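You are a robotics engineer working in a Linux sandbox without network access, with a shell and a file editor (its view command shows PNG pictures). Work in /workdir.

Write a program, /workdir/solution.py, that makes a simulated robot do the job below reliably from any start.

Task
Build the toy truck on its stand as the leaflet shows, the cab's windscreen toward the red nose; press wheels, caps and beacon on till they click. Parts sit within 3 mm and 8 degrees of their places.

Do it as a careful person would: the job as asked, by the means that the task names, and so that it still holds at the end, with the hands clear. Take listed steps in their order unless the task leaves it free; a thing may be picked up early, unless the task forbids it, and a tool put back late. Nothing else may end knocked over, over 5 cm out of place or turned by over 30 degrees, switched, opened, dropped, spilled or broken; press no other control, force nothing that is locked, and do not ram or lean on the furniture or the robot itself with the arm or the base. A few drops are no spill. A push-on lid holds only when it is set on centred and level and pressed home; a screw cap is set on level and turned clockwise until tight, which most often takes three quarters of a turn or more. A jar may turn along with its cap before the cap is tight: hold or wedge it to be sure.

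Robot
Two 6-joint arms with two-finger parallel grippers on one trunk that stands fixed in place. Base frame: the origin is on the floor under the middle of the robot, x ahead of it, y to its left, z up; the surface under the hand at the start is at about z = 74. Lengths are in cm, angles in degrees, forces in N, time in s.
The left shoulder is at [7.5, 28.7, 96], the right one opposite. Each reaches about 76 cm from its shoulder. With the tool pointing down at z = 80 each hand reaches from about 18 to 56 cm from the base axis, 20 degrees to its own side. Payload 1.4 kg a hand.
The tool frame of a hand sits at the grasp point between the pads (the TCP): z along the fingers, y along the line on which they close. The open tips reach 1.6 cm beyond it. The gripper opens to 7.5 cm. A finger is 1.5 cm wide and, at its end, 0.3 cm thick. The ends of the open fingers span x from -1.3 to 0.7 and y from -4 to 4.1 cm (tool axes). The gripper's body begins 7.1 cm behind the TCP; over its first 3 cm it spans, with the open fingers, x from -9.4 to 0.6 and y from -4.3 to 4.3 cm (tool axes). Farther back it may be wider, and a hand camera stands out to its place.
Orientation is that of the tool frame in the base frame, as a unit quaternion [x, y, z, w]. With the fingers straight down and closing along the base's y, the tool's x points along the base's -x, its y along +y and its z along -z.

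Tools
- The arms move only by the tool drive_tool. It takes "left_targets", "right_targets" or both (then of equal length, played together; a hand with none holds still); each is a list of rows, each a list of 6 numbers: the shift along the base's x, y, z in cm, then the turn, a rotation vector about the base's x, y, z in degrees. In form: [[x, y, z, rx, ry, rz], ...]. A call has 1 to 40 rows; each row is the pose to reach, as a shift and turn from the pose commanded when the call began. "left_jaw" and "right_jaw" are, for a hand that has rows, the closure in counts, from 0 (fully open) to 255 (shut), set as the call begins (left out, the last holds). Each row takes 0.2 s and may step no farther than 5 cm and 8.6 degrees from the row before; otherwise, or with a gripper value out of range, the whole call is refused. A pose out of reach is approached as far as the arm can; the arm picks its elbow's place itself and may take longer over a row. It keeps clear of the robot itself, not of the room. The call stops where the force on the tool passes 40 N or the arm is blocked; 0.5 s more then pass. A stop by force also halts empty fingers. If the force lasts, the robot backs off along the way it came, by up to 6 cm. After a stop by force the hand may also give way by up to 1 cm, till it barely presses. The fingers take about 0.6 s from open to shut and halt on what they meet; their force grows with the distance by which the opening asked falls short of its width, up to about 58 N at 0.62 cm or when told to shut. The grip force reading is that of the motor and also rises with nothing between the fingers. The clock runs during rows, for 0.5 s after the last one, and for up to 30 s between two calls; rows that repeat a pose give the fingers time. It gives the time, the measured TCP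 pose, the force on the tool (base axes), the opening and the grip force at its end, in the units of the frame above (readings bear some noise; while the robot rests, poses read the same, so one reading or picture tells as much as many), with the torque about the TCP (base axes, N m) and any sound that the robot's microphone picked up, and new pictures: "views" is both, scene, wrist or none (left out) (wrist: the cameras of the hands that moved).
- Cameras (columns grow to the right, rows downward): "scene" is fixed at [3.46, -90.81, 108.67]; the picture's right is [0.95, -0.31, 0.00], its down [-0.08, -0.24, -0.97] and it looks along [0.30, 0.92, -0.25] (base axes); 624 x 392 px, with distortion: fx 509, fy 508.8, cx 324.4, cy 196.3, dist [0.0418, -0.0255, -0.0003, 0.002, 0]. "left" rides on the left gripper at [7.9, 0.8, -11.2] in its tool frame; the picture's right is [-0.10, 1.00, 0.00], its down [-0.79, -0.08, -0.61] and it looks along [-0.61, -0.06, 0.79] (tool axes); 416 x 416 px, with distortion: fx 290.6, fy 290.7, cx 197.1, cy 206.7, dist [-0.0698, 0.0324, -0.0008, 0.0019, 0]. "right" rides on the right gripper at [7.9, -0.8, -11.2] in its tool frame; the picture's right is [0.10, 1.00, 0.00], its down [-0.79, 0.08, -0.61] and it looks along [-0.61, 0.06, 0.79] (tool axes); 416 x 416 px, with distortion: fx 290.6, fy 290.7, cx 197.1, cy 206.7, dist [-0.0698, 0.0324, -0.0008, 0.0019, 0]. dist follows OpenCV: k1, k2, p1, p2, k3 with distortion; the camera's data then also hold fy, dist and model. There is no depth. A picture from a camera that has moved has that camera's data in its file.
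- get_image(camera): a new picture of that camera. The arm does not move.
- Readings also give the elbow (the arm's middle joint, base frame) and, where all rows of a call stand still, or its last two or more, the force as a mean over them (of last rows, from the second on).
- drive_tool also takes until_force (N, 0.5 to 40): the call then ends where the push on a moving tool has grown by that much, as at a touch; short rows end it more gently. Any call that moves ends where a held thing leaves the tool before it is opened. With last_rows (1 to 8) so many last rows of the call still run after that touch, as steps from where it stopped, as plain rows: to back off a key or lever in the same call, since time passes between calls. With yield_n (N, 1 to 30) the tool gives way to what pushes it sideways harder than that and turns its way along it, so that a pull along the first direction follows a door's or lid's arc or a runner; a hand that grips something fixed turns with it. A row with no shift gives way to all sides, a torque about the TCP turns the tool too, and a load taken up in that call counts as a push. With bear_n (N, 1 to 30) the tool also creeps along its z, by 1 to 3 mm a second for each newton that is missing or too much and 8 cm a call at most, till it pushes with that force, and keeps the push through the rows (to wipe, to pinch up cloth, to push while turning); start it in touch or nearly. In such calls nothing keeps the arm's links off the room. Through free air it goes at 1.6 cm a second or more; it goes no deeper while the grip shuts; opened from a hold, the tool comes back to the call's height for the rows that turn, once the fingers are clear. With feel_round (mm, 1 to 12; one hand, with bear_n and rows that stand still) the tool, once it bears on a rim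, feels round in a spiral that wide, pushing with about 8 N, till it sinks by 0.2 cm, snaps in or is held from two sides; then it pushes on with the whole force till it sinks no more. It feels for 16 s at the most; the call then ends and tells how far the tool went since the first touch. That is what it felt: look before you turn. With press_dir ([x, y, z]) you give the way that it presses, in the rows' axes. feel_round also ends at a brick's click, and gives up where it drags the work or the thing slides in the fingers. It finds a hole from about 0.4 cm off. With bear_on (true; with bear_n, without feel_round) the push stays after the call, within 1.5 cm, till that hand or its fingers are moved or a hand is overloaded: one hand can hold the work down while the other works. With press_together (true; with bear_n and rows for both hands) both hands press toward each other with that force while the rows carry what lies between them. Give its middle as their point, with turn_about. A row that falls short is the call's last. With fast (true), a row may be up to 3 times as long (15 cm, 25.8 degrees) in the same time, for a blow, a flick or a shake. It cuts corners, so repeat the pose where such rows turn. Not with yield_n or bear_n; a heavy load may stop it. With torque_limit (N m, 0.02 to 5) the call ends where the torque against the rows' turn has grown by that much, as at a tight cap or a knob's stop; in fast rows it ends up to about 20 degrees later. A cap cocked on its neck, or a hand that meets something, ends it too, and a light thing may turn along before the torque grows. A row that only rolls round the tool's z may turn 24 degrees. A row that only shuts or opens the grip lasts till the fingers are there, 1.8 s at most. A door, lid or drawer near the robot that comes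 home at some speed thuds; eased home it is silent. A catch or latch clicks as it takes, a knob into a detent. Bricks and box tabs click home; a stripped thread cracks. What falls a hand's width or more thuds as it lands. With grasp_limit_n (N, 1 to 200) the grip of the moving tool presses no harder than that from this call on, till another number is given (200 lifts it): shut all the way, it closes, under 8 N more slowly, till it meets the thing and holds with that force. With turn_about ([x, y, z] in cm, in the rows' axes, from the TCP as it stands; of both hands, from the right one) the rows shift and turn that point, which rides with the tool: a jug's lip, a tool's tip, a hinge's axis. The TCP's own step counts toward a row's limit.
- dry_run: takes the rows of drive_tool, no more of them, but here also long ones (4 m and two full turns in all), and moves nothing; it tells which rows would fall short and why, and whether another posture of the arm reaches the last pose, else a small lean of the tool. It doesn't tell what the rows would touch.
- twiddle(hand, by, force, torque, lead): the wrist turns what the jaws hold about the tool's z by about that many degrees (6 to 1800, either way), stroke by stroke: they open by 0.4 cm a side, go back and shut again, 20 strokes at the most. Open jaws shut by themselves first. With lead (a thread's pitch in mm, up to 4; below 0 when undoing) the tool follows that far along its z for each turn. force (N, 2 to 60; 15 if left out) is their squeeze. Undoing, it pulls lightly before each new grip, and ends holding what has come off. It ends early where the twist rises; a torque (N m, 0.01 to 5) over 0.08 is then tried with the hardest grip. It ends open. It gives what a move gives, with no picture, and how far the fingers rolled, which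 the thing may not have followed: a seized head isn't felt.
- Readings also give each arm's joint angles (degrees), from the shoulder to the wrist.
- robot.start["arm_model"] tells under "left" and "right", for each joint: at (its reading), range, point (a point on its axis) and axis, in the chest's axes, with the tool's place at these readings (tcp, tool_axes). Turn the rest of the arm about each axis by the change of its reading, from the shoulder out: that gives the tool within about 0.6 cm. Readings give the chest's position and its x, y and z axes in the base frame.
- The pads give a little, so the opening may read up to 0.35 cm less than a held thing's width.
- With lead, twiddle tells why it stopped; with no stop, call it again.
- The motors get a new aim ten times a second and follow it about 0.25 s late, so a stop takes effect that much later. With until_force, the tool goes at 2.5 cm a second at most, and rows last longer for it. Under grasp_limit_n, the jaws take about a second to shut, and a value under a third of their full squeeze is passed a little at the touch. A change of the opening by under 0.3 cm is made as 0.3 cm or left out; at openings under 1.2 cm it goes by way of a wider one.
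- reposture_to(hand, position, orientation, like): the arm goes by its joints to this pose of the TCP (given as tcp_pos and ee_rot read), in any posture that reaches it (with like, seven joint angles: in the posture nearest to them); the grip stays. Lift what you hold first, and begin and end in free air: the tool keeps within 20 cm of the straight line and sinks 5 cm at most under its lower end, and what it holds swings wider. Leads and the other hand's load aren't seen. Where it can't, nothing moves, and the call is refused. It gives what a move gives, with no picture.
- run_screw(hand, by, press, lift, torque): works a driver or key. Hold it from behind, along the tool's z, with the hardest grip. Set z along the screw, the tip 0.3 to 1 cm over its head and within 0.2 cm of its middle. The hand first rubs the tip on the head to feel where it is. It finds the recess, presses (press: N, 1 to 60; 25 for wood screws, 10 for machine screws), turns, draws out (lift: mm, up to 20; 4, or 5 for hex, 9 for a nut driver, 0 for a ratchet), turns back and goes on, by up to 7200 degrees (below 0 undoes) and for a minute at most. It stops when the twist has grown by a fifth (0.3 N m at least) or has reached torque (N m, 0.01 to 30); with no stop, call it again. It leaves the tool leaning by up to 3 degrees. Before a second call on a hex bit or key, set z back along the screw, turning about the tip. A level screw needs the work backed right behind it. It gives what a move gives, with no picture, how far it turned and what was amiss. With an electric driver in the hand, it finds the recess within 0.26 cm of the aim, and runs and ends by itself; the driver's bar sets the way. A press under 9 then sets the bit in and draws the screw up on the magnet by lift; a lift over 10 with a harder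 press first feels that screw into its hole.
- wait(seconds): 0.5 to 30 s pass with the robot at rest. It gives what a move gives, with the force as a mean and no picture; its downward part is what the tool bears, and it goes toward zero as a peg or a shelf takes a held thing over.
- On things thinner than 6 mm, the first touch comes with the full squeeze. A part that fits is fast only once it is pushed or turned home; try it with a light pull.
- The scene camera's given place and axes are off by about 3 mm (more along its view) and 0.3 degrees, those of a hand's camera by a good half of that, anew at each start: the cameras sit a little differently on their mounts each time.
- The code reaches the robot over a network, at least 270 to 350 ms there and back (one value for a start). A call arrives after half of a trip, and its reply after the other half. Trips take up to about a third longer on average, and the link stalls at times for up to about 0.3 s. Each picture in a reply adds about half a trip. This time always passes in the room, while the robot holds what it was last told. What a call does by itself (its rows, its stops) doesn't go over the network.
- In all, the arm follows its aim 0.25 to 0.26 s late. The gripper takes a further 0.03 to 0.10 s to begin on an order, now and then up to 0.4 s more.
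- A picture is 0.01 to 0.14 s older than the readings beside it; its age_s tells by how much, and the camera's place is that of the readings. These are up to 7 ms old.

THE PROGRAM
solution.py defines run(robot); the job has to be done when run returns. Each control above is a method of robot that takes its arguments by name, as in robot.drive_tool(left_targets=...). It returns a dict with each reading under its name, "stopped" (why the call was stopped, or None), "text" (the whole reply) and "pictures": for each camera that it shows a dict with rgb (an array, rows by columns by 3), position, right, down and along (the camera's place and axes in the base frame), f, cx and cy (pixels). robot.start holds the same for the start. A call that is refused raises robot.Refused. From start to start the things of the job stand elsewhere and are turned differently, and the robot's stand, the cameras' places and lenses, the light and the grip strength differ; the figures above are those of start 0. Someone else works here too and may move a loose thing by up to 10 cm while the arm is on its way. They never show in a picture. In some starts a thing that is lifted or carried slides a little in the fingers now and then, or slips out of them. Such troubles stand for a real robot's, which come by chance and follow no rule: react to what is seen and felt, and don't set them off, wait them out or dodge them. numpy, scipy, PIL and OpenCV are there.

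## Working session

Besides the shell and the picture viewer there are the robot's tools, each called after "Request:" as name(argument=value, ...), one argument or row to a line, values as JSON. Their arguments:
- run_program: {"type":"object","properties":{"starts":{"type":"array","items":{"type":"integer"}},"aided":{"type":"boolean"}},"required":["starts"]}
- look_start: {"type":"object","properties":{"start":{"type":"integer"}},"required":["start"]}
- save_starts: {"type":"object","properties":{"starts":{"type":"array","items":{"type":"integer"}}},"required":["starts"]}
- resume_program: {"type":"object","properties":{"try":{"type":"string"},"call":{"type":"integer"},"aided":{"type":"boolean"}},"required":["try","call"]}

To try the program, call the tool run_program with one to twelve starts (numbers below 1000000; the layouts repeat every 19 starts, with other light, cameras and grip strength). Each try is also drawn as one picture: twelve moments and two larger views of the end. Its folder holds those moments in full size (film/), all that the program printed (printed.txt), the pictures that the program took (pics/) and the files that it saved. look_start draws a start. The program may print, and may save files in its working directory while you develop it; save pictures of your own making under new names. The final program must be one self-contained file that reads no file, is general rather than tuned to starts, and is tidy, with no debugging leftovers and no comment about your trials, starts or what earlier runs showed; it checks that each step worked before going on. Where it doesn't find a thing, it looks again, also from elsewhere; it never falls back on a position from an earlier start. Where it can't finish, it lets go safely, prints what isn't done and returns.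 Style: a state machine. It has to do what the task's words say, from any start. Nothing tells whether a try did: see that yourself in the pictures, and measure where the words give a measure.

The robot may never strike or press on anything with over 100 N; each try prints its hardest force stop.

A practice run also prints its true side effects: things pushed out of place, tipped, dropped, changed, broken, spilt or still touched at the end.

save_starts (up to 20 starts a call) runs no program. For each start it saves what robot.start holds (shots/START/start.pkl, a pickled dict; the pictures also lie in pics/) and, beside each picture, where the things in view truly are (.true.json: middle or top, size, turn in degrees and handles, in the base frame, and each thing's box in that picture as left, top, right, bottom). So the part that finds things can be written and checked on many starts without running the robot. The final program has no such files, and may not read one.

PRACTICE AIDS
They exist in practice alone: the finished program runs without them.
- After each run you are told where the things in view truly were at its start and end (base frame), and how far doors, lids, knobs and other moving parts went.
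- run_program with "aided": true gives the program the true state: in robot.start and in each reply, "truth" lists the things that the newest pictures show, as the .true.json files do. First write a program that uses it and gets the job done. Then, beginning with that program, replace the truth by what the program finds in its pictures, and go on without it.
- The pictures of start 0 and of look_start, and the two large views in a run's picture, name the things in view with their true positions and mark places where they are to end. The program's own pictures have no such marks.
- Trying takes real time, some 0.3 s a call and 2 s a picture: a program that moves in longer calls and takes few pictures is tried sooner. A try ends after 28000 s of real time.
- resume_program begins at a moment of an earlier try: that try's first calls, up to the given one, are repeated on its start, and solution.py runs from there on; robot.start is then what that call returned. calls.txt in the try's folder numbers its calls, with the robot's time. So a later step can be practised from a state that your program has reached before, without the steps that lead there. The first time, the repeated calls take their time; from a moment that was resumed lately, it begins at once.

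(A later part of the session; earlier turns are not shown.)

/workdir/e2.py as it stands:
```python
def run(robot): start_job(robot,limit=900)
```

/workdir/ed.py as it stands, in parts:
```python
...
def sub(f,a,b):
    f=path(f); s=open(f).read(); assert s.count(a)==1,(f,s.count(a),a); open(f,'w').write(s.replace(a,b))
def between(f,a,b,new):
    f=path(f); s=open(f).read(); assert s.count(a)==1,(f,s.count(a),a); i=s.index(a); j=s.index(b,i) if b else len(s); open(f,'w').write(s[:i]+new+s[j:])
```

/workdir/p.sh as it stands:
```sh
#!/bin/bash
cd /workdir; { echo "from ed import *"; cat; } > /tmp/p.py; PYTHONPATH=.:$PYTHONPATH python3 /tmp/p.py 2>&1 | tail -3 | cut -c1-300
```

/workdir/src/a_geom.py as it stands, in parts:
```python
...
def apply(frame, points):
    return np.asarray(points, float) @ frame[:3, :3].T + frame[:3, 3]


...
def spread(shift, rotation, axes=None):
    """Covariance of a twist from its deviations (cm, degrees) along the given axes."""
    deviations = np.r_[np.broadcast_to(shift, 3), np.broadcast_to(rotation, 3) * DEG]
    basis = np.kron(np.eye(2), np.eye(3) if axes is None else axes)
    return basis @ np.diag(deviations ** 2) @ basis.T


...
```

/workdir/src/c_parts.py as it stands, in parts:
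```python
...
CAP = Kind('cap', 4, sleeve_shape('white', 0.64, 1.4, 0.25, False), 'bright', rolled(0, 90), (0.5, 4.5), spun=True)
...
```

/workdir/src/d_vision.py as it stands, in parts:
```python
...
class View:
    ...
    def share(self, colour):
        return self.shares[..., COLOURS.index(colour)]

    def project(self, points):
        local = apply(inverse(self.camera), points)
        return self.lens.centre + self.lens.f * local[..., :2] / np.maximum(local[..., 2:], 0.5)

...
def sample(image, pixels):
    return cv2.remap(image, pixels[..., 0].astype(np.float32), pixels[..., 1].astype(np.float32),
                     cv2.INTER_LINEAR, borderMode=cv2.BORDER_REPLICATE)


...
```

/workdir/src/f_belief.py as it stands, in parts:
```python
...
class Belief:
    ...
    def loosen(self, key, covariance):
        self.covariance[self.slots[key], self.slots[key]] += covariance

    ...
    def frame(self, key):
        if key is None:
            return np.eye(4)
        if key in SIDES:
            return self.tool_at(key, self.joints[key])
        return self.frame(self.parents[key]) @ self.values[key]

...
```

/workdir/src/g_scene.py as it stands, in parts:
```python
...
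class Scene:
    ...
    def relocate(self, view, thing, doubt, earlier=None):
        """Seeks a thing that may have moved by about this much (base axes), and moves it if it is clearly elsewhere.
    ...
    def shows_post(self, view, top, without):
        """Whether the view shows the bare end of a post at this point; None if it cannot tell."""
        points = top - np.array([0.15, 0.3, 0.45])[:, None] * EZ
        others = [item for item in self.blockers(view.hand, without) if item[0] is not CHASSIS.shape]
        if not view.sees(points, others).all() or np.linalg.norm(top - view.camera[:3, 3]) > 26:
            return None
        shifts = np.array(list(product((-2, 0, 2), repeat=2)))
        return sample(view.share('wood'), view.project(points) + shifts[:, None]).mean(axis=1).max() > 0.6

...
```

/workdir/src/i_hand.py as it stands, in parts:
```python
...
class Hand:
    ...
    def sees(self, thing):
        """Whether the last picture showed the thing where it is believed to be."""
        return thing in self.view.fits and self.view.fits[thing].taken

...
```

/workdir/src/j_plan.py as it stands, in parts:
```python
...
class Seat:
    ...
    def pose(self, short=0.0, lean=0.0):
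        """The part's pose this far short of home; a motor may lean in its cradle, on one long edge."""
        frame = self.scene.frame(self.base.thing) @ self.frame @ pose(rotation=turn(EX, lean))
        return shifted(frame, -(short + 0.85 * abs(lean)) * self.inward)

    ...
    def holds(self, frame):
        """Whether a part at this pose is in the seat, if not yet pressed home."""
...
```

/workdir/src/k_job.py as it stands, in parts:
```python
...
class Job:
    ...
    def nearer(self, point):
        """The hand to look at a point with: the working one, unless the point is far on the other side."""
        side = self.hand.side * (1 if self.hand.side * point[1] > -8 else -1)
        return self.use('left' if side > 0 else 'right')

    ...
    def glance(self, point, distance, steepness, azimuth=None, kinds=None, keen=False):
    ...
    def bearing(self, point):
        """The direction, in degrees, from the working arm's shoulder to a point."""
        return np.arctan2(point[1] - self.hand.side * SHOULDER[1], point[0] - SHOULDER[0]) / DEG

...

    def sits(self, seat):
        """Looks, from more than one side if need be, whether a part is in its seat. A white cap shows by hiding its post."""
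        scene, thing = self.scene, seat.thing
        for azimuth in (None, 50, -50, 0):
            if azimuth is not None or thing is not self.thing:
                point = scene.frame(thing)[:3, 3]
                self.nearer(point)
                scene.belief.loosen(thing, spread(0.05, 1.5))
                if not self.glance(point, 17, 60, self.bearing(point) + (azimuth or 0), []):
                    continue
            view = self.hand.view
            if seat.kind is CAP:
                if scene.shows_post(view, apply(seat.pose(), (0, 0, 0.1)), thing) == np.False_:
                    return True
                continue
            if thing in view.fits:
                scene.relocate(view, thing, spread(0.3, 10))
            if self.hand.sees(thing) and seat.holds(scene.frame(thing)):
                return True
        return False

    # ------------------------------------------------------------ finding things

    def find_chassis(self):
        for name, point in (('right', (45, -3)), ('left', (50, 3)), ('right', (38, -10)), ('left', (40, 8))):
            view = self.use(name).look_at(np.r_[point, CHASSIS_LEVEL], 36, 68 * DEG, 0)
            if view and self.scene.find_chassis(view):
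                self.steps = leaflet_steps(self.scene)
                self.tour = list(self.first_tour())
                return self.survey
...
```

```bash
cd /workdir && cat src/c_parts.py; cat dry.py; cat nn.sh tab.py
```

```text
# ---------------------------------------------------------------- the kit

TABLE_LEVEL, MAT_LEVEL, CHASSIS_LEVEL = 74.0, 75.1, 77.1
CORNERS = [(1, 1), (1, -1), (-1, 1), (-1, -1)]
POST_X, POST_Y, POST_HEIGHT = 8.4, 1.9, 3.5
AXLE_X = 2.06
MAT_BOX = (-33.85, 33.85, -19.45, 10.45)
ALONG_X = pose(rotation=axes_from(EZ, EX))
ALONG_Y = pose(rotation=axes_from(EX, EY))


def face(position, normal):
    """A frame on an upright face: x runs level along it, y up and z out."""
    return pose(position, axes_from(EZ, normal))


def chassis_shape():
    """x points to the nose, and the origin is on the plate's top."""
    solids = [box(-9.3, 9.3, -3.9, 3.9, -0.4, 0, 'wood')]
    for sx, sy in CORNERS:
        solids += fence(sx * 0.7, sx * 7.6, sy * 1.4, sy * 3.9, 0.2, 0.6, 'wood')
        solids.append(cylinder(0.24, 0, POST_HEIGHT, 'wood', sx * POST_X, sy * POST_Y, count=12))
    marks = [patch(rectangle(7.7, 9.3, *across), 0, 'red', 'any') for across in ((-3.9, -2.7), (-1.1, 1.1), (2.7, 3.9))]
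    return Shape(solids, marks, step=0.25)


def stand_shape():
    """The rail and the blocks between which the chassis lies loose, in its frame."""
    floor = MAT_LEVEL - CHASSIS_LEVEL
    solids = [box(-10.2, 10.2, -2.15, 2.15, floor, -0.4, 'wood')]
    for side in (1, -1):
        solids += [box(-1.6, 1.6, side * 4.0, side * 4.8, floor, 0, 'wood'),
                   box(side * 9.4, side * 10.2, -1.2, 1.2, -0.4, 0, 'wood')]
    return Shape(solids, step=0.25)


def mat_shape():
    """The mat, in the axes of the chassis that stands on it, with the origin on its top."""
    return Shape([], [patch(rectangle(*MAT_BOX), 0, 'mat', 'any')], step=1.0,
                 plain=[box(*MAT_BOX, TABLE_LEVEL - MAT_LEVEL, -0.02, 'wood')])


class Grid:
    """The lines that are printed on the mat, as stretches from one crossing to the next."""

    def __init__(self):
        across = [(x, y - 4.5, 0, 0, 1, 0) for x in range(-32, 33, 2) for y in range(-12, 13, 2)]
        along = [(x, y - 4.5, 0, 1, 0, 0) for x in range(-31, 32, 2) for y in range(-13, 14, 2)]
        self.points, self.tangents = np.hsplit(np.array(across + along, float), 2)
        self.spots = self.points[:, None] + np.linspace(-0.8, 0.8, 17)[:, None] * self.tangents[:, None]


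def leaflet_shape():
    """The leaflet on its easel, in the chassis's axes, with the origin at the middle of its foot."""
    lean = pose(rotation=turn(EX, 60 * DEG))
    outline = rectangle(-22, 22, 0, 30.5)
    return Shape([], [patch(outline, 0, 'white', 'any', lean)], step=1.0,
                 plain=[Solid(outline, -3, -0.02, 'white', frame=lean)])


def motor_shape():
    """x points to the gearbox end and z along the axle."""
    can = circle(1.0, count=28)
    can[:, 1] = can[:, 1].clip(-0.75, 0.75)
    can = can[np.sort(ConvexHull(can).vertices)]
    solids = [box(-0.54, 3.14, -1.08, 1.08, -0.93, 0.93, 'yellow'),
              Solid(can, -2.66, -0.54, 'grey', smooth=True, frame=ALONG_X),
              Solid(can, -3.13, -2.66, 'black', smooth=True, frame=ALONG_X),
              cylinder(0.44, 0.93, 1.33, 'any', AXLE_X, count=12),
              cylinder(0.26, 1.33, 2.23, 'any', AXLE_X, count=12)]
    return Shape(solids, step=0.15)


def wheel_shape():
    """z points out of the closed face."""
    hole = patch(circle(0.28, count=16), 0, 'any', 'red', pose((0, 0, -0.78), turn(EX, np.pi)))
    return Shape([cylinder(2.08, -0.54, 0.54, 'black', count=48), cylinder(2.02, 0.54, 0.78, 'red', count=48),
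                  cylinder(2.02, -0.78, -0.54, 'red', count=48)], [hole], creases=False)


def sleeve_shape(colour, radius, length, hole, through):
    """A spacer, cap or beacon: the hole is at the end toward -z."""
    below = pose((0, 0, -length / 2), turn(EX, np.pi))
    marks = [patch(circle(hole, count=12), 0, 'any', colour, below)]
    if through:
        marks.append(patch(circle(hole, count=12), length / 2, 'any', colour))
        return Shape([cylinder(radius, -length / 2, length / 2, colour)], marks, step=0.12)
    return Shape([cylinder(radius, -length / 2, length / 2 - 0.08, colour)], marks, step=0.12,
                 plain=[cylinder(radius - 0.14, length / 2 - 0.08, length / 2, colour)])


def cab_shape():
    """x points out of the windscreen, and the origin is in the middle of the box."""
    marks = [patch(rectangle(-1.87, 1.87, 0.1, 1.45), 0, 'any', 'orange', face((2.0, 0, 0), EX))]
    for side in (1, -1):
        marks.append(patch(rectangle(-side * 0.12, -side * 1.54, 0.2, 1.4), 0, 'any', 'orange',
                           face((0, side * 2.3, 0), side * EY)))
    return Shape([box(-2.0, 2.0, -2.3, 2.3, -1.8, 1.8, 'orange'), cylinder(0.24, 1.8, 2.6, 'any', count=12)], marks)


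def battery_shape():
    return Shape([box(low, high, -1.3, 1.3, -0.8, 0.8, colour)
                  for low, high, colour in ((-2.3, -0.73, 'black'), (-0.73, 0.73, 'white'), (0.73, 2.3, 'black'))])


def deck_shape():
    """x points to the cab's frame, and the origin is on the plate's top."""
    solids = ([box(-9.3, 9.3, -2.8, 2.8, -0.4, 0, 'white')] + fence(2.3, 6.9, -2.6, 2.6, 0.2, 0.5, 'orange')
              + fence(-6.2, -1.0, -1.6, 1.6, 0.2, 0.5, 'wood'))
    marks = [patch(circle(0.28, sx * POST_X, sy * POST_Y, 12), 0, 'any', 'white') for sx, sy in CORNERS]
    return Shape(solids, marks, step=0.25)


class Kind:
    """A sort of part: its shape, the colour it is found by, and the ways it can rest on a level."""

    def __init__(self, name, count, shape, colour, rests, sizes=None, anchor=(0, 0, 0), spun=False, period=360):
        self.name, self.count, self.shape, self.colour = name, count, shape, colour
        self.sizes, self.anchor, self.spun, self.period = sizes, np.array(anchor, float), spun, period
        self.rests = []
        for rotation in rests:
            upright = spun and abs(rotation[2, 2]) > 0.99
            yaws = [0.0] if upright else np.arange(0, period, 20) * DEG
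            self.rests.append((rotation, -(shape.corners @ rotation[2]).min(), yaws))

    def __repr__(self):
        return self.name

    def apart(self, frame, other):
        """How far two poses are from taking up the same room."""
        if self.spun:
            return (np.linalg.norm(frame[:3, 3] - other[:3, 3])
                    + self.shape.radius * np.linalg.norm(np.cross(frame[:3, 2], other[:3, 2])))
        twists = [twist_between(frame @ flat_pose(0, 0, 0, angle * DEG), other) for angle in range(0, 360, self.period)]
        return min(np.linalg.norm(twist[:3]) + self.shape.radius * np.linalg.norm(twist[3:]) / 2 for twist in twists)


def rolled(*degrees):
    return [turn(EX, angle * DEG) for angle in degrees]


def pitched(*degrees):
    return [turn(EY, angle * DEG) for angle in degrees]


GRID = Grid()
CHASSIS = Kind('chassis', 1, chassis_shape(), 'wood', [])
STAND = Kind('stand', 1, stand_shape(), 'wood', [])
MAT = Kind('mat', 1, mat_shape(), 'mat', [])
LEAFLET = Kind('leaflet', 1, leaflet_shape(), 'white', [])
DECK = Kind('deck', 1, deck_shape(), 'orange', rolled(0), (1.5, 16), anchor=(4.6, 0, 0.3))
MOTOR = Kind('motor', 4, motor_shape(), 'yellow', rolled(0, 90, -90, 140, -140) + pitched(90, -90), (2, 22), anchor=(1.3, 0, 0))
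WHEEL = Kind('wheel', 4, wheel_shape(), 'red', rolled(0, 90), (2, 26), spun=True)
SPACER = Kind('spacer', 4, sleeve_shape('blue', 0.64, 2.28, 0.27, True), 'blue', rolled(0, 90), (0.6, 6), spun=True, period=180)
CAP = Kind('cap', 4, sleeve_shape('white', 0.64, 1.4, 0.25, False), 'bright', rolled(0, 90), (0.5, 4.5), spun=True)
BEACON = Kind('beacon', 1, sleeve_shape('green', 0.79, 1.5, 0.25, False), 'green', rolled(0, 90), (0.8, 7), spun=True)
CAB = Kind('cab', 1, cab_shape(), 'orange', rolled(0, 90, -90) + pitched(90, -90), (7, 45))
BATTERY = Kind('battery', 1, battery_shape(), 'bright', rolled(0, 90), (1.5, 9), period=180)
LOOSE_KINDS = [DECK, MOTOR, WHEEL, CAB, SPACER, BEACON, CAP, BATTERY]
HOLLOW = [WHEEL, CAP, BEACON]

# ---------------------------------------------------------------- the robot's own parts

PLATFORM = Shape([], plain=[box(-30, 16.8, -45, 45, 79, 86.3, 'black'), box(-12, 8, -9, 9, 79, 170, 'black')])
FINGER_OUTLINES = [([(0.56, 1.6), (-0.64, 1.6), (-2.78, -1.2), (0.6, -1.2)], 0.27, 0.75),
                   ([(0.6, -1.2), (-2.9, -1.2), (-6.2, -4.0), (0.6, -4.0)], 0.75, 1.75),
                   ([(0.6, -4.0), (-6.2, -4.0), (-9.4, -5.1), (-9.4, -7.1), (0.6, -7.1)], 2.4, 2.4)]


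def finger_solids(side, opening):
    """The sections of one finger in the tool frame, from its tip back."""
    frame = pose((0, side * (opening / 2 + 0.03), 0), np.column_stack([EX, -side * EZ, side * EY]))
    solids = []
    for outline, thin, thick in FINGER_OUTLINES:
        outline = np.array(outline)[::-side]
        heights = np.interp(outline[:, 1], [outline[:, 1].min(), outline[:, 1].max()], [thick, thin])
        solids.append(Solid(outline * [1, -side], 0, heights, 'black', frame=frame))
    return solids


@lru_cache(maxsize=200)
def finger_shape(opening):
    """Both fingers and the gripper's body, as the hand's own camera sees them."""
    left, right = finger_solids(1, opening), finger_solids(-1, opening)
    return Shape([left[0], right[0]], plain=left[1:] + right[1:] + [box(-9.4, 0.8, -6.4, 6.4, -10, -5.6, 'black')],
                 creases=False)


@lru_cache(maxsize=200)
def hand_shape(side, opening):
    """The room that a hand takes up, with its wrist and camera, and with some to spare far from the tips."""
    camera = pose((7.9, 0.78 * side, -11.3), axes_from([-0.79, -0.08 * side, -0.61], [-0.61, -0.06 * side, 0.79]))
    reach = opening / 2 + 2.7
    body = [box(-9.7, 0.8, -reach, reach, -7.1, -4.9, 'black'), box(-9.4, 0.8, -5.0, 5.0, -8.6, -7.1, 'black'),
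            box(-9.0, -1.0, -3.4, 3.4, -11.4, -8.6, 'black'), cylinder(3.2, -19.5, -11.4, 'black', -4.4, count=8),
            box(-2.0, 8.0, -1.2, 1.2, -13.0, -11.4, 'black'), box(-1.3, 1.3, -1.3, 1.3, -2.5, 0.3, 'black', frame=camera)]
    return Shape(finger_solids(1, opening) + finger_solids(-1, opening) + body, step=0.45)
# kinematic dry run of the whole job: no vision, no physics
from t16 import *
import types, traceback
class Refused(Exception): pass
class Bot:
    Refused=Refused
    def __init__(s,start):
        s.start=start; s.cmd={h:read_pose(start,h) for h in SIDES}; s.w={h:7.5 for h in SIDES}; s.n=0; s.job=None; s.rows=0
    def reading(s,heard=None):
        r=dict(stopped=None,text='',pictures={},heard=heard)
        for h in SIDES: r[h+'_tcp_pos']=s.cmd[h][:3,3]; r[h+'_ee_rot']=Rotation.from_matrix(s.cmd[h][:3,:3]).as_quat(); r[h+'_grip_width']=s.w[h]
        return r
    def drive_tool(s,**k):
        s.n+=1; heard=None
        for h in SIDES:
            if h+'_targets' in k:
                rows=np.array(k[h+'_targets']); s.rows+=len(rows); assert len(rows)<=40 and np.isfinite(rows).all()
                fr=[s.cmd[h]]+[twisted(s.cmd[h],r*[1,1,1,DEG,DEG,DEG]) for r in rows]
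                for a,b in zip(fr,fr[1:]):
                    t=twist_between(a,b); assert np.linalg.norm(t[:3])<=5 and np.linalg.norm(t[3:])<=8.6*DEG,('row',t)
                s.cmd[h]=fr[-1]
                if h+'_jaw' in k:
                    s.w[h]=min(7.5,7.6*(1-k[h+'_jaw']/255))
                    if k[h+'_jaw']==255 and s.state=='pick': s.w[h]=s.job.move.width-.1
                    if k[h+'_jaw']==255 and s.state=='squeeze': s.w[h]=3.8; heard='snap'
        if s.state=='press' and len(rows)==18: heard='snap'
        return s.reading(heard)
V=types.SimpleNamespace(fits={},anchored=True)
Hand.look=lambda s:V
Scene.check_ends=lambda s,v,t:setattr(t,'ends_known',True)
Scene.observe=lambda *a:V
Scene.check_fingers=Scene.find_leaflet=Scene.discover=lambda *a:None
Scene.review=Hand.sees=lambda *a:True
_route=Room.route
def route(self,start,end,opening,load=None,margin=1.0):
    r=_route(self,start,end,opening,load,margin)
    if r is None and os.environ.get('WHY'):
        b=self.scene.belief
        for nm,q in (('start',start),('end',end)):
            T=b.tool_at(self.hand,q); print('  ',nm,(q/DEG).round(),T[:3,3].round(1),'z',T[:3,2].round(2),'fits',self.arm_fits(q,.5),'gap %.2f %.2f'%(self.hand_gap(T,opening),self.hand_gap(T,opening,load)),'low %.1f'%self.lowest(T,opening,load))
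            for up in (1,2,4,7):
                q2=b.joints_near(self.hand,shifted(T,up*EZ)); T2=b.tool_at(self.hand,q2); print('      up',up,'room %.0f'%(joint_room(q2)/DEG),self.arm_fits(q2,.5),'gap %.2f'%self.hand_gap(T2,opening,load),end='')
            print()
        qa,qb=[b.joints_near(self.hand,shifted(b.tool_at(self.hand,q),5*EZ)) for q in (start,end)]
        for a,c in ((start,qa),(qa,qb),(qb,end)):
            print('   leg',' '.join('%s%.1f/%.0f'%('' if self.arm_fits(q,.5) else 'X',self.hand_gap(b.tool_at(self.hand,q),opening,load),self.lowest(b.tool_at(self.hand,q),opening,load)) for q in between(self.side,a,c,1.5,5*DEG)))
        if os.environ['WHY']=='1': sys.exit()
    return r
Room.route=route
def dry(s,seed=0,show=False,move=None):
    sc=mkscene(s); bot=Bot(pickle.load(open(f'shots/{s}/start.pkl','rb'))); job=Job(bot); bot.job=job
    for h in job.hands.values(): h.scene=sc; h.view=V
    sc.cover[:]=0; job.scene=sc; sc.read(bot.start); rng=np.random.default_rng(seed*100+s)
    for h in SIDES: sc.belief.values[h]=np.r_[Belief.ARM_SPREAD*rng.normal(size=18)*np.r_[[.4]*3,[.7]*15],np.zeros(6)]*(seed>0)
    for t in sc.things: t.sure=True; t.fitted=t.kind not in LOOSE_KINDS
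    job.steps=leaflet_steps(sc); out=[]; state=job.choose; t0=time.time(); moves=0; bad=0
    while state and bot.n<1200:
        bot.state=name=state.__name__; t1=time.time()
        try:
            state=state()
            if name=='plan':
                m=job.move; moves+=1; job.thing.rests=getattr(job.thing,'rests',0)+(not m.seat)
                if job.thing.rests>3: job.failures+=3; raise Setback('LOOP')
                out.append('%s[%s w%.1f %s>%s c%.1f %s]'%(job.thing,m.hand[0],m.width,desc(m,m.source)[5:],desc(m,m.target)[5:],m.cost,m.target[:2,3].round() if m.seat else 'rest'))
            if name=='put_down':
                t=job.thing; kind=t.kind; F=sc.frame(t); r=min((turn(EZ,y)@r[0] for r in kind.rests for y in np.arange(0,360,2)*DEG),key=lambda R:np.linalg.norm(R-F[:3,:3])) if kind is MOTOR else F[:3,:3]
                F[:3,:3]=r; F[2,3]+=(76.1 if kind is DECK else MAT_LEVEL if sc.off_mat(F[:3,3])<0 else TABLE_LEVEL)-apply(F,kind.shape.corners)[:,2].min(); sc.belief.put(t,F,spread(.01,.01))
            if time.time()-t1>12: out.append('!slow %s %.0f'%(name,time.time()-t1))
        except Setback as e:
            out.append('!%s %s %s: %s'%(name,job.thing,sc.frame(job.thing)[:3,3].round(),e)); bad+=1; job.failures+=1; state=job.recover
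            if job.failures>=3:
                seat=job.seat if job.seat and not job.seat.done and job.seat.kind is job.thing.kind else job.seats[0]; t=seat.thing or job.thing
                out.append('!!GIVE UP'); seat.thing=t; seat.done=t.fitted=True; sc.belief.put(t,seat.frame,spread(.01,.01),seat.base.thing); job.failures=0
                for h in job.hands.values(): h.load=None
                state=job.choose
        except Exception: out.append('!'+traceback.format_exc()[-500:]); break
    print('== start',s,'seed',seed,sc.frame(sc.chassis)[:2,3],'cpu %.0f'%(time.time()-t0),'moves',moves,'calls',bot.n,'rows',bot.rows,'bad',bad)
    txt=' '.join(o for o in out if show or o[0]=='!')
    if txt: print(txt[:1500])
    sys.stdout.flush()
if __name__=='__main__':
    for s in sys.argv[3:]: dry(int(s),int(sys.argv[2]),sys.argv[1]=='all')
#!/bin/bash
# nn.sh run from to [width]
awk -v a=$2 -v b=$3 '{ if (match($0,/[#@][0-9]+/)) n=substr($0,RSTART+1,RLENGTH-1)+0; if (n>=a && n<=b) print }' runs/$1/notes.txt | grep -vE '^(choose|release|plan|recover|bring|insert|check|pick) @' | grep -vE "${5:-^  #[0-9]+ [lr] }" | sed -E 's/ +/ /g; s/\[ /[/g; s/ \]/]/g' | cut -c1-${4:-170}
import sys,re,glob
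import numpy as np
def nums(s): return [float(x) for x in re.findall(r'-?\d+\.?\d*',s)]
kinds=sys.argv[1].split(',')
for d in sorted(sum([glob.glob('runs/'+p+'*') for p in sys.argv[2:]],[])):
    cur=None; rows=[]
    for l in open(d+'/notes.txt'):
        if l.startswith('  move'):
            w=l.split(); v=re.findall(r'\[(.*?)\]',l); cur=dict(k=w[1],h=w[2][0],w=w[4],z=nums(v[1]),z0=nums(v[0]),to=nums(v[3]),seat='seat' in l,p=[],ev=[],n=None,last=None); rows.append(cur)
        elif cur is None: continue
        elif l.startswith('pick') : cur['n']=int(nums(l)[0])
        elif l.startswith('  I mouth'): cur['p'].append([nums(re.findall(r'\[(.*?)\]',l)[0]),None])
        elif l.startswith('  I   adv') and cur['p'] and cur['p'][-1][1] is None: cur['p'][-1][1]=nums(re.findall(r'\[(.*?)\]',l)[0])
        elif 'SETBACK' in l: cur['ev'].append(' '.join(l.split()[1:3])+' '+' '.join(l.split()[-3:]))
        elif 'snap' in l: cur['ev'].append('snap')
        elif l.startswith('  I sits'): cur['ev'].append('sits%.2f/%s'%(nums(re.findall(r'\[(.*?)\]',l)[0])[2],re.sub(r'\s+',',',l.split('ang')[1].split('F')[0].strip()) if cur['k'] in('wheel','spacer','cap','beacon') else ''))
    for r in rows:
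        if (r['k'] in kinds or kinds==['all']) and (r['seat'] or r['ev']):
            f=lambda v:'%.2f,%.2f'%tuple(v[:2]); p=r['p']
            print(d[5:8]+'_'+d.split('start')[1],'@%s'%r['n'],r['k'][:3],r['h'],r['w'],'z%.1f,%.1f'%tuple(r['z'][:2]),'to%.0f,%.0f'%tuple(r['to'][:2]) if r['seat'] else 'rest','pecks',len(p),' '.join('%s>%s|%.2f'%(f(a),f(b),b[2]) for a,b in (p[:1]+p[1:][-1:]) if b),'; '.join(r['ev'][:4]))
```

```bash
cd /workdir && export OMP_NUM_THREADS=1 OPENBLAS_NUM_THREADS=1 && (timeout 500 python3 dry.py all 1 3 > /tmp/d3.txt 2>&1 & timeout 500 python3 dry.py bad 1 8 > /tmp/d8.txt 2>&1; wait); cat /tmp/d3.txt /tmp/d8.txt; cat src/f_belief.py
```

```text
== start 3 seed 1 [38.   1.5] cpu 38 moves 23 calls 307 rows 2720 bad 0
motor[l w6.3 +45>-30 c3.0 rest] motor[l w1.9  +0> +0 c0.3 [41.  6.]] motor[l w6.3 +40>-35 c3.0 rest] motor[l w1.9  +0> +0 c0.3 [41. -3.]] motor[l w6.3 +40>-35 c3.1 rest] motor[l w1.9  -0> -0 c0.3 [35. -3.]] motor[l w6.3  -0> -0 c10.9 rest] motor[l w6.3 -30>+45 c3.0 rest] motor[l w1.9  -0> -0 c0.3 [35.  6.]] wheel[l w4.2 +50>-40 c3.6 rest] wheel[l w4.2  -0> +0 c0.1 [43.  8.]] wheel[l w4.2 +50>-40 c3.5 rest] wheel[l w4.2 +10>+10 c0.1 [43. -5.]] wheel[l w4.2 +45>-45 c4.0 rest] wheel[l w4.2 +10>+10 c0.7 [33.  8.]] wheel[l w4.2 -40>+50 c4.3 rest] wheel[l w4.2 +10>+10 c0.8 [33. -5.]] spacer[r w1.3  +0> +0 c0.0 [40. -7.]] spacer[r w1.3  -0> +0 c0.0 [36. -7.]] spacer[r w1.3  -0> +0 c0.0 [36. 10.]] spacer[r w1.3 -10>-10 c0.1 [40. 10.]] deck[l w5.6  +0> +0 c0.1 [38.  2.]] cap[r w1.3  +0> +0 c0.9 [40. -7.]] !~~~~~~~^^^^^^
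  File "/workdir/src/k_job.py", line 144, in sits
    if scene.shows_post(view, apply(seat.pose(), (0, 0, 0.1)), thing) == np.False_:
       ~~~~~~~~~~~~~~~~^^^^^^^^^^^^^^^^^^^^^^^^^^^^^^^^^^^^^^^^^^^^^^
  File "/workdir/src/g_scene.py", line 463, in shows_post
    others = [item for item in self.blockers(view.hand, without) if item[0] is not CHASSIS.shape]
                                             ^^^^^^^^^
AttributeError: 'types.SimpleNamespace' object has no attribute 'hand'

== start 8 seed 1 [48.  -3.5] cpu 30 moves 22 calls 292 rows 2623 bad 0
!~~~~~~~^^^^^^
  File "/workdir/src/k_job.py", line 144, in sits
    if scene.shows_post(view, apply(seat.pose(), (0, 0, 0.1)), thing) == np.False_:
       ~~~~~~~~~~~~~~~~^^^^^^^^^^^^^^^^^^^^^^^^^^^^^^^^^^^^^^^^^^^^^^
  File "/workdir/src/g_scene.py", line 463, in shows_post
    others = [item for item in self.blockers(view.hand, without) if item[0] is not CHASSIS.shape]
                                             ^^^^^^^^^
AttributeError: 'types.SimpleNamespace' object has no attribute 'hand'


# ---------------------------------------------------------------- the estimate

def carry(offset):
    """Takes a twist about one point into the same motion about a point at this offset from it."""
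    result = np.eye(6)
    result[:3, 3:] = np.cross(offset, np.eye(3))
    return result


class Belief:
    """A Kalman filter over the arms' errors and the poses of all things.

    A pose is kept in the frame of its parent: a hand, another thing, or None for the room. An arm's
    errors are a shift and tilt of its base, the offsets of its joints, how they give under load, and
    a play that is lost as the arm moves on. Together they turn the fingertips, but hardly shift them.
    """

    ARM_SPREAD = np.r_[[1.5] * 3, [0.4 * DEG] * 3, np.array([1.5, 2, 2, 4, 3, 3]) * DEG,
                       np.array([0, 0.15, 0.3, 0.7, 1.0, 0.7]) * DEG]
    PLAY = np.array([0.1, 0.1, 0.15, 0.25, 0.25, 0.25]) * DEG
    PLAY_SPAN = 40 * DEG
    TIP_SPREAD = 0.6
    PIVOT = np.array([40.0, 0.0, MAT_LEVEL])

    def __init__(self):
        self.values, self.parents, self.slots, self.joints = {}, {}, {}, {}
        self.covariance = np.zeros((0, 0))
        for hand in SIDES:
            deviations = np.r_[self.ARM_SPREAD, self.PLAY]
            self.put(hand, np.zeros(len(deviations)), np.diag(deviations ** 2))
        for hand, side in SIDES.items():
            for x, y in ((28, 30), (35, 0), (52, 15)):
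                self.joints[hand] = arm_joints(side, pose((x, side * y, 80), DOWN))
                gain = self.linearised(hand)[1][:3]
                shared = self.covariance @ gain.T
                self.covariance -= shared @ np.linalg.solve(gain @ shared + self.TIP_SPREAD ** 2 * np.eye(3), shared.T)
        self.joints = {}

    def put(self, key, value, covariance, parent=None):
        """Begins an estimate anew."""
        if key not in self.slots:
            self.slots[key] = slice(len(self.covariance), len(self.covariance) + len(covariance))
            self.covariance = np.pad(self.covariance, (0, len(covariance)))
        slot = self.slots[key]
        self.covariance[slot, :] = self.covariance[:, slot] = 0
        self.covariance[slot, slot] = covariance
        self.values[key], self.parents[key] = value, parent

    def drop(self, key):
        slot = self.slots.pop(key)
        self.covariance = np.delete(np.delete(self.covariance, slot, axis=0), slot, axis=1)
        for name, other in self.slots.items():
            if other.start > slot.start:
                self.slots[name] = slice(other.start - 6, other.stop - 6)
        del self.values[key], self.parents[key]

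    def loosen(self, key, covariance):
        self.covariance[self.slots[key], self.slots[key]] += covariance

    def loosen_arm(self, hand, shift=0.1):
        """Allows for a play well beyond the usual, and for the work having been pushed along the table."""
        self.loosen(hand, np.diag(np.r_[shift, shift, 0, 0, 0, 0.2 * DEG, np.zeros(12), 3 * self.PLAY] ** 2))

    def read_joints(self, hand, joints):
        moved = np.linalg.norm(joints - self.joints.get(hand, joints))
        keep = np.exp(-moved / self.PLAY_SPAN - 0.03 * min(moved / DEG, 1))
        play = slice(self.slots[hand].stop - 6, self.slots[hand].stop)
        self.values[hand] = self.values[hand] * np.r_[np.ones(18), np.full(6, keep)]
        self.covariance[play, :] *= keep
        self.covariance[:, play] *= keep
        self.covariance[play, play] += np.diag(self.PLAY ** 2 * (1 - keep ** 2))
        self.joints[hand] = joints

    def arm_base(self, hand):
        errors = self.values[hand]
        return pose(errors[:3]) @ about(self.PIVOT, turn(errors[3:6]))

    def joint_errors(self, hand, joints):
        errors = self.values[hand]
        keep = np.exp(-np.linalg.norm(joints - self.joints[hand], axis=-1, keepdims=True) / self.PLAY_SPAN)
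        return errors[6:12] + errors[12:18] * joint_loads(SIDES[hand], joints) + errors[18:] * keep

    def tool_at(self, hand, joints):
        """Where the tool truly is at these joint readings."""
        return self.arm_base(hand) @ arm_chain(SIDES[hand], joints + self.joint_errors(hand, joints))[2]

    def joints_for(self, hand, tools):
        """The joint readings at which the tool truly has these poses."""
        true = arm_joints(SIDES[hand], inverse(self.arm_base(hand)) @ tools)
        return true - self.joint_errors(hand, true - self.joint_errors(hand, true))

    def joints_near(self, hand, tool):
        """The joint readings for a pose in free air; if the arm is too short, the tool leans back toward the shoulder."""
        axis = unit(np.cross(tool[:3, 3] - SHOULDER * [1, SIDES[hand], 1], EZ))
        leans = np.arange(0, 31, 2) * DEG
        joints = self.joints_for(hand, np.array([pose(tool[:3, 3], turn(axis, lean) @ tool[:3, :3]) for lean in leans]))
        return joints[(np.minimum(joint_room(joints), 3 * DEG) - 0.2 * leans).argmax()]

    def frame(self, key):
        if key is None:
            return np.eye(4)
        if key in SIDES:
            return self.tool_at(key, self.joints[key])
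        return self.frame(self.parents[key]) @ self.values[key]

    def linearised(self, key):
        """A pose in the room, and how its twist follows from the filter's state."""
        gain = np.zeros((6, len(self.covariance)))
        if key is None:
            return np.eye(4), gain
        if key in SIDES:
            joints, base = self.joints[key], self.arm_base(key)
            points, axes, tool = arm_chain(SIDES[key], joints + self.joint_errors(key, joints))
            points, axes, tool = apply(base, points), axes @ base[:3, :3].T, base @ tool
            turns = np.c_[np.cross(axes, tool[:3, 3] - points), axes].T
            gain[:, self.slots[key]] = np.c_[carry(tool[:3, 3] - self.PIVOT), turns,
                                             turns * joint_loads(SIDES[key], joints), turns]
            return tool, gain
        parent, gain = self.linearised(self.parents[key])
        frame = parent @ self.values[key]
        gain = carry(frame[:3, 3] - parent[:3, 3]) @ gain
        gain[:, self.slots[key]] += np.kron(np.eye(2), parent[:3, :3])
        return frame, gain

    def relative(self, key, other):
        """A pose in the room, and how it moves with the state against another one."""
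        frame, gain = self.linearised(key)
        base, base_gain = self.linearised(other)
        return frame, base, gain - carry(frame[:3, 3] - base[:3, 3]) @ base_gain

    def doubt(self, key, other):
        """Covariance, in base axes, of one pose as seen from another."""
        gain = self.relative(key, other)[2]
        return gain @ self.covariance @ gain.T

    def hand_over(self, key, parent):
        """From now on the thing keeps its place against this parent."""
        frame, base, gain = self.relative(key, parent)
        gain = np.kron(np.eye(2), base[:3, :3].T) @ gain
        slot, shared = self.slots[key], gain @ self.covariance
        own = shared @ gain.T
        self.covariance[slot, :], self.covariance[:, slot] = shared, shared.T
        self.covariance[slot, slot] = own
        self.values[key], self.parents[key] = inverse(base) @ frame, parent

    def absorb(self, key, other, anchor, frame, information, pull, alone=False):
        """Takes in a finding: with the other at the anchor, the thing would lie about at this frame.

        The finding's log likelihood is pull . t - t . information . t / 2 for a twist t of the frame.
        With alone, no estimate but the thing's own is changed.
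        """
        before, step = dict(self.values), np.zeros(len(self.covariance))
        for _ in range(3):
            now, base, gain = self.relative(key, other)
            motion = anchor @ inverse(base)
            gain = np.kron(np.eye(2), motion[:3, :3]) @ gain
            error = twist_between(frame, motion @ now) - gain @ step
            shared = self.covariance @ gain.T
            weight = shared @ np.linalg.inv(np.eye(6) + information @ gain @ shared)
            last, step = step, weight @ (pull - information @ error)
            for name, slot in self.slots.items():
                self.values[name] = before[name] + step[slot] if name in SIDES else twisted(before[name], step[slot])
            if np.abs(gain @ (step - last)).max() < 0.01:
                break
        learnt = weight @ information @ shared.T
        if alone:
            self.values = {**before, key: self.values[key]}
            kept = np.ones(len(learnt), bool)
            kept[self.slots[key]] = False
            learnt[np.ix_(kept, kept)] = 0
        self.covariance -= learnt
        self.covariance = (self.covariance + self.covariance.T) / 2
```

```bash
cd /workdir && export OMP_NUM_THREADS=1 OPENBLAS_NUM_THREADS=1 && ./p.sh <<'E'
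between('k_job','    def sits(self, seat):','    # ------------------------------------------------------------ finding things','''    def sits(self, seat):
        """Looks, from more than one side if need be, whether a part is in its seat. A white cap shows by hiding its post."""
        scene, thing, bare = self.scene, seat.thing, False
        for azimuth in (None, 50, -50, 0):
            if azimuth is not None or thing is not self.thing:
                point = scene.frame(thing)[:3, 3]
                self.nearer(point)
                scene.belief.loosen(thing, spread(0.05, 1.5))
                if not self.glance(point, 17, 60, self.bearing(point) + (azimuth or 0), []):
                    continue
            view = self.hand.view
            if seat.kind is CAP:
                shown = scene.shows_post(view, apply(seat.pose(), (0, 0, 0.1)), thing)
                if shown is False:
                    return True
                bare = bare or shown
                continue
            if thing in view.fits:
                scene.relocate(view, thing, spread(0.3, 10))
            if self.hand.sees(thing) and seat.holds(scene.frame(thing)):
                return True
        return seat.kind is CAP and seat.clicked and not bare

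''')
sub('g_scene',"return sample(view.share('wood'), view.project(points) + shifts[:, None]).mean(axis=1).max() > 0.6","return bool(sample(view.share('wood'), view.project(points) + shifts[:, None]).mean(axis=1).max() > 0.6)")
E
cat ed.py | head -20; sed -n '/def sits/,/def find_chassis/p' src/k_job.py | tail -8
sed -i 's/^Scene.review=Hand.sees=lambda \*a:True/Scene.review=Hand.sees=lambda *a:True\nScene.shows_post=lambda *a:False/' dry.py
(timeout 500 python3 dry.py all 1 3 > /tmp/d3.txt 2>&1 & timeout 500 python3 dry.py bad 1 8 > /tmp/d8.txt 2>&1; wait); cut -c1-100,1000- /tmp/d3.txt; cat /tmp/d8.txt; python3 build.py rec.py e2.py
```

```text
import glob
def path(f): return f if f.startswith('/') else glob.glob('/workdir/src/'+f+'*')[0]
def sub(f,a,b):
    f=path(f); s=open(f).read(); assert s.count(a)==1,(f,s.count(a),a); open(f,'w').write(s.replace(a,b))
def between(f,a,b,new):
    f=path(f); s=open(f).read(); assert s.count(a)==1,(f,s.count(a),a); i=s.index(a); j=s.index(b,i) if b else len(s); open(f,'w').write(s[:i]+new+s[j:])
                scene.relocate(view, thing, spread(0.3, 10))
            if self.hand.sees(thing) and seat.holds(scene.frame(thing)):
                return True
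        return seat.kind is CAP and seat.clicked and not bare

    # ------------------------------------------------------------ finding things

    def find_chassis(self):
== start 3 seed 1 [38.   1.5] cpu 37 moves 29 calls 427 rows 3901 bad 0
motor[l w6.3 +45>-30 c3.0 rest] motor[l w1.9  +0> +0 c0.3 [41.  6.]] motor[l w6.3 +40>-35 c3.0 rest]6  +0> +0 c0.8 [38. -3.]]
== start 8 seed 1 [48.  -3.5] cpu 30 moves 28 calls 413 rows 3837 bad 0
2925 lines
```

Request:
run_program(
  starts=[3,8,2,7],
  aided=true,
)

```text
start 3: the program ran to its end; ended at 183 s after 50 calls; force stops 0; side effects: truck motor3 is still touched; picture: runs/018_start3/film.png
truly, at the start (base frame, cm): drive motor middle [46.8, 33.3, 76.7], turned 156.0 degrees; drive motor middle [45.2, 17.8, 76.7], turned -173.0 degrees; drive motor middle [41.0, 39.1, 75.6], turned 28.0 degrees; drive motor middle [29.1, 20.9, 76.7], turned -98.0 degrees; spacer middle [44.9, -23.4, 76.2], turned -4.0 degrees; spacer middle [43.7, -19.7, 76.2], turned -149.0 degrees; spacer middle [33.0, -34.2, 75.1], turned 130.0 degrees; spacer middle [25.7, -29.5, 76.2], turned -63.0 degrees; truck deck middle [24.0, 1.5, 76.6], turned -91.0 degrees; truck cab middle [33.0, -19.7, 77.3], turned 115.0 degrees; battery pack middle [47.9, -11.1, 75.9], turned -66.0 degrees; bottle cap wheel middle [24.2, 38.6, 74.8], turned 0.0 degrees; bottle cap wheel middle [22.4, 16.2, 75.9], turned 75.0 degrees; bottle cap wheel middle [31.1, 34.4, 75.9], turned -70.0 degrees; bottle cap wheel middle [21.1, 31.4, 75.9], turned -26.0 degrees; post cap middle [36.0, -14.0, 75.8], turned 86.0 degrees
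truly, at the end (base frame, cm): drive motor middle [46.8, 33.3, 76.7], turned 156.0 degrees; drive motor middle [45.2, 17.8, 76.7], turned -173.0 degrees; drive motor middle [41.1, -2.7, 78.8], turned 90.0 degrees; drive motor middle [29.1, 20.9, 76.7], turned -98.0 degrees; spacer middle [44.9, -23.4, 76.2], turned -4.0 degrees; spacer middle [43.7, -19.7, 76.2], turned -149.0 degrees; spacer middle [33.0, -34.2, 75.1], turned 130.0 degrees; spacer middle [25.7, -29.5, 76.2], turned -63.0 degrees; truck deck middle [24.0, 1.5, 76.6], turned -91.0 degrees; truck cab middle [33.0, -19.7, 77.3], turned 115.0 degrees; battery pack middle [47.9, -11.1, 75.9], turned -66.0 degrees; bottle cap wheel middle [24.2, 38.6, 74.8], turned 0.0 degrees; bottle cap wheel middle [22.4, 16.2, 75.9], turned 75.0 degrees; bottle cap wheel middle [31.1, 34.4, 75.9], turned -70.0 degrees; bottle cap wheel middle [21.1, 31.4, 75.9], turned -26.0 degrees; post cap middle [43.8, -31.5, 75.8], turned -43.0 degrees
~~~~~~~~~~~^^
  File "solution.py", line 2439, in watch_load
    if self.scene.relocate(hand.view, self.thing, slide, self.first_sight):
       ~~~~~~~~~~~~~~~~~~~^^^^^^^^^^^^^^^^^^^^^^^^^^^^^^^^^^^^^^^^^^^^^^^^
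  File "solution.py", line 2901, in g
    r=f(self,*a,**k); fn(self,r,*a); return r
                      ~~^^^^^^^^^^^
TypeError: <lambda>() takes 5 positional arguments but 6 were given

calls 50 real 222 cpu 29

start 8: the program ran to its end; ended at 144 s after 36 calls; force stops 0; side effects: truck motor4 is still touched; picture: runs/018_start8/film.png
truly, at the start (base frame, cm): drive motor middle [50.2, 34.7, 75.6], turned 13.0 degrees; drive motor middle [29.7, 15.4, 76.7], turned 148.0 degrees; drive motor middle [40.5, 26.0, 76.7], turned 78.0 degrees; drive motor middle [55.2, 14.5, 76.7], turned -85.0 degrees; spacer middle [54.0, -35.5, 76.2], turned 113.0 degrees; spacer middle [32.4, -19.8, 76.2], turned -67.0 degrees; spacer middle [38.2, -40.1, 75.1], turned 164.0 degrees; spacer middle [47.3, -26.8, 76.2], turned 53.0 degrees; truck deck middle [34.0, -3.5, 76.6], turned -91.0 degrees; truck cab middle [53.5, -20.1, 77.3], turned 89.0 degrees; battery pack middle [42.5, -22.8, 75.9], turned -104.0 degrees; bottle cap wheel middle [33.7, 31.3, 75.6], turned -45.0 degrees; bottle cap wheel middle [30.0, 22.2, 75.9], turned -78.0 degrees; bottle cap wheel middle [60.7, 30.7, 74.8], turned -169.0 degrees; bottle cap wheel middle [42.9, 15.7, 75.9], turned 4.0 degrees; post cap middle [36.3, -23.4, 75.8], turned 31.0 degrees
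truly, at the end (base frame, cm): drive motor middle [50.2, 34.7, 75.6], turned 13.0 degrees; drive motor middle [29.7, 15.4, 76.7], turned 147.0 degrees; drive motor middle [40.5, 26.0, 76.7], turned 78.0 degrees; drive motor middle [55.2, 14.3, 79.5], turned -85.0 degrees; spacer middle [54.0, -35.5, 76.2], turned 113.0 degrees; spacer middle [32.4, -19.8, 76.2], turned -67.0 degrees; spacer middle [38.2, -40.1, 75.1], turned 164.0 degrees; spacer middle [47.3, -26.8, 76.2], turned 53.0 degrees; truck deck middle [34.0, -3.5, 76.6], turned -91.0 degrees; truck cab middle [53.5, -20.1, 77.3], turned 89.0 degrees; battery pack middle [42.5, -22.8, 75.9], turned -104.0 degrees; bottle cap wheel middle [33.7, 31.3, 75.6], turned -45.0 degrees; bottle cap wheel middle [30.0, 22.2, 75.9], turned -78.0 degrees; bottle cap wheel middle [60.7, 30.7, 74.8], turned -169.0 degrees; bottle cap wheel middle [42.9, 15.7, 75.9], turned 3.0 degrees; post cap middle [36.3, -23.4, 75.8], turned 31.0 degrees
~~~~~~~~~~~^^
  File "solution.py", line 2439, in watch_load
    if self.scene.relocate(hand.view, self.thing, slide, self.first_sight):
       ~~~~~~~~~~~~~~~~~~~^^^^^^^^^^^^^^^^^^^^^^^^^^^^^^^^^^^^^^^^^^^^^^^^
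  File "solution.py", line 2901, in g
    r=f(self,*a,**k); fn(self,r,*a); return r
                      ~~^^^^^^^^^^^
TypeError: <lambda>() takes 5 positional arguments but 6 were given

calls 36 real 156 cpu 21

start 2: the program ran to its end; ended at 199 s after 53 calls; force stops 0; side effects: truck motor2 is still touched; picture: runs/018_start2/film.png
truly, at the start (base frame, cm): drive motor middle [40.5, 22.4, 76.7], turned -156.0 degrees; drive motor middle [38.9, 9.5, 76.7], turned -94.0 degrees; drive motor middle [49.5, 22.6, 76.4], turned -17.0 degrees; drive motor middle [45.5, 7.1, 76.7], turned 49.0 degrees; spacer middle [24.8, -29.3, 76.2], turned 28.0 degrees; spacer middle [20.4, -34.1, 76.2], turned -113.0 degrees; spacer middle [39.2, -42.3, 76.2], turned -151.0 degrees; truck deck middle [24.0, -8.5, 76.6], turned -91.0 degrees; truck cab middle [32.6, -28.9, 77.3], turned -172.0 degrees; battery pack middle [44.0, -32.0, 75.9], turned -84.0 degrees; bottle cap wheel middle [23.9, 28.3, 74.8], turned -140.0 degrees; bottle cap wheel middle [22.3, 6.4, 75.9], turned -166.0 degrees; bottle cap wheel middle [34.0, 28.9, 74.8], turned -85.0 degrees; bottle cap wheel middle [30.8, 11.0, 75.9], turned -90.0 degrees; post cap middle [21.9, -21.7, 75.8], turned -155.0 degrees; post cap middle [39.1, -25.8, 75.8], turned 131.0 degrees
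truly, at the end (base frame, cm): drive motor middle [34.8, -12.7, 78.2], turned 90.0 degrees; drive motor middle [43.9, 16.0, 78.6], turned -41.0 degrees; drive motor middle [49.5, 22.6, 76.4], turned -18.0 degrees; drive motor middle [45.5, 7.1, 76.7], turned 49.0 degrees; spacer middle [24.8, -29.3, 76.2], turned 28.0 degrees; spacer middle [20.4, -34.1, 76.2], turned -114.0 degrees; spacer middle [39.2, -42.3, 76.2], turned -151.0 degrees; truck deck middle [24.0, -8.5, 76.6], turned -91.0 degrees; truck cab middle [32.6, -28.9, 77.3], turned -172.0 degrees; battery pack middle [44.0, -32.0, 75.9], turned -84.0 degrees; bottle cap wheel middle [22.3, 6.4, 75.9], turned -166.0 degrees; bottle cap wheel middle [34.0, 28.9, 74.8], turned -85.0 degrees; bottle cap wheel middle [30.8, 11.0, 75.9], turned -90.0 degrees; post cap middle [21.9, -21.7, 75.8], turned -155.0 degrees; post cap middle [39.1, -25.8, 75.8], turned 131.0 degrees; post cap middle [39.3, -38.4, 75.8], turned 145.0 degrees
~~~~~~~~~~~^^
  File "solution.py", line 2439, in watch_load
    if self.scene.relocate(hand.view, self.thing, slide, self.first_sight):
       ~~~~~~~~~~~~~~~~~~~^^^^^^^^^^^^^^^^^^^^^^^^^^^^^^^^^^^^^^^^^^^^^^^^
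  File "solution.py", line 2901, in g
    r=f(self,*a,**k); fn(self,r,*a); return r
                      ~~^^^^^^^^^^^
TypeError: <lambda>() takes 5 positional arguments but 6 were given

calls 53 real 243 cpu 29

start 7: the program ran to its end; ended at 135 s after 35 calls; force stops 0; side effects: truck motor2 is still touched; picture: runs/018_start7/film.png
truly, at the start (base frame, cm): drive motor middle [44.8, 28.2, 76.7], turned -83.0 degrees; drive motor middle [37.5, 16.3, 76.7], turned -147.0 degrees; drive motor middle [26.3, 38.8, 75.6], turned 91.0 degrees; drive motor middle [45.2, 19.5, 76.7], turned -85.0 degrees; spacer middle [30.9, -15.2, 76.2], turned 141.0 degrees; spacer middle [32.1, -33.2, 75.1], turned -65.0 degrees; spacer middle [20.8, -33.9, 75.1], turned 102.0 degrees; truck deck middle [24.0, 1.5, 76.6], turned -91.0 degrees; truck cab middle [36.5, -16.5, 77.3], turned -174.0 degrees; battery pack middle [44.9, -16.2, 75.9], turned -89.0 degrees; bottle cap wheel middle [18.7, 35.2, 75.9], turned 147.0 degrees; bottle cap wheel middle [20.8, 18.3, 75.9], turned -107.0 degrees; bottle cap wheel middle [38.3, 38.8, 74.8], turned -149.0 degrees; bottle cap wheel middle [38.6, 27.0, 75.9], turned -28.0 degrees; post cap middle [33.5, -21.5, 75.8], turned -132.0 degrees; post cap middle [40.6, -16.3, 75.8], turned 179.0 degrees
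truly, at the end (base frame, cm): drive motor middle [37.4, 16.4, 79.7], turned -147.0 degrees; drive motor middle [26.3, 38.8, 75.6], turned 91.0 degrees; drive motor middle [45.2, 19.5, 76.7], turned -85.0 degrees; spacer middle [30.9, -15.2, 76.2], turned 141.0 degrees; spacer middle [32.1, -33.2, 75.1], turned -65.0 degrees; spacer middle [20.8, -33.9, 75.1], turned 102.0 degrees; truck deck middle [24.0, 1.5, 76.6], turned -91.0 degrees; truck cab middle [36.5, -16.5, 77.3], turned -174.0 degrees; battery pack middle [44.9, -16.2, 75.9], turned -89.0 degrees; bottle cap wheel middle [18.7, 35.2, 75.9], turned 147.0 degrees; bottle cap wheel middle [20.8, 18.3, 75.9], turned -107.0 degrees; bottle cap wheel middle [38.3, 38.8, 74.8], turned -149.0 degrees; bottle cap wheel middle [38.6, 27.0, 75.9], turned -28.0 degrees; post cap middle [33.5, -21.5, 75.8], turned -132.0 degrees; post cap middle [40.6, -16.3, 75.8], turned 179.0 degrees; post cap middle [19.3, -26.2, 75.8], turned 42.0 degrees
~~~~~~~~~~~^^
  File "solution.py", line 2439, in watch_load
    if self.scene.relocate(hand.view, self.thing, slide, self.first_sight):
       ~~~~~~~~~~~~~~~~~~~^^^^^^^^^^^^^^^^^^^^^^^^^^^^^^^^^^^^^^^^^^^^^^^^
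  File "solution.py", line 2901, in g
    r=f(self,*a,**k); fn(self,r,*a); return r
                      ~~^^^^^^^^^^^
TypeError: <lambda>() takes 5 positional arguments but 6 were given

calls 35 real 157 cpu 23
```

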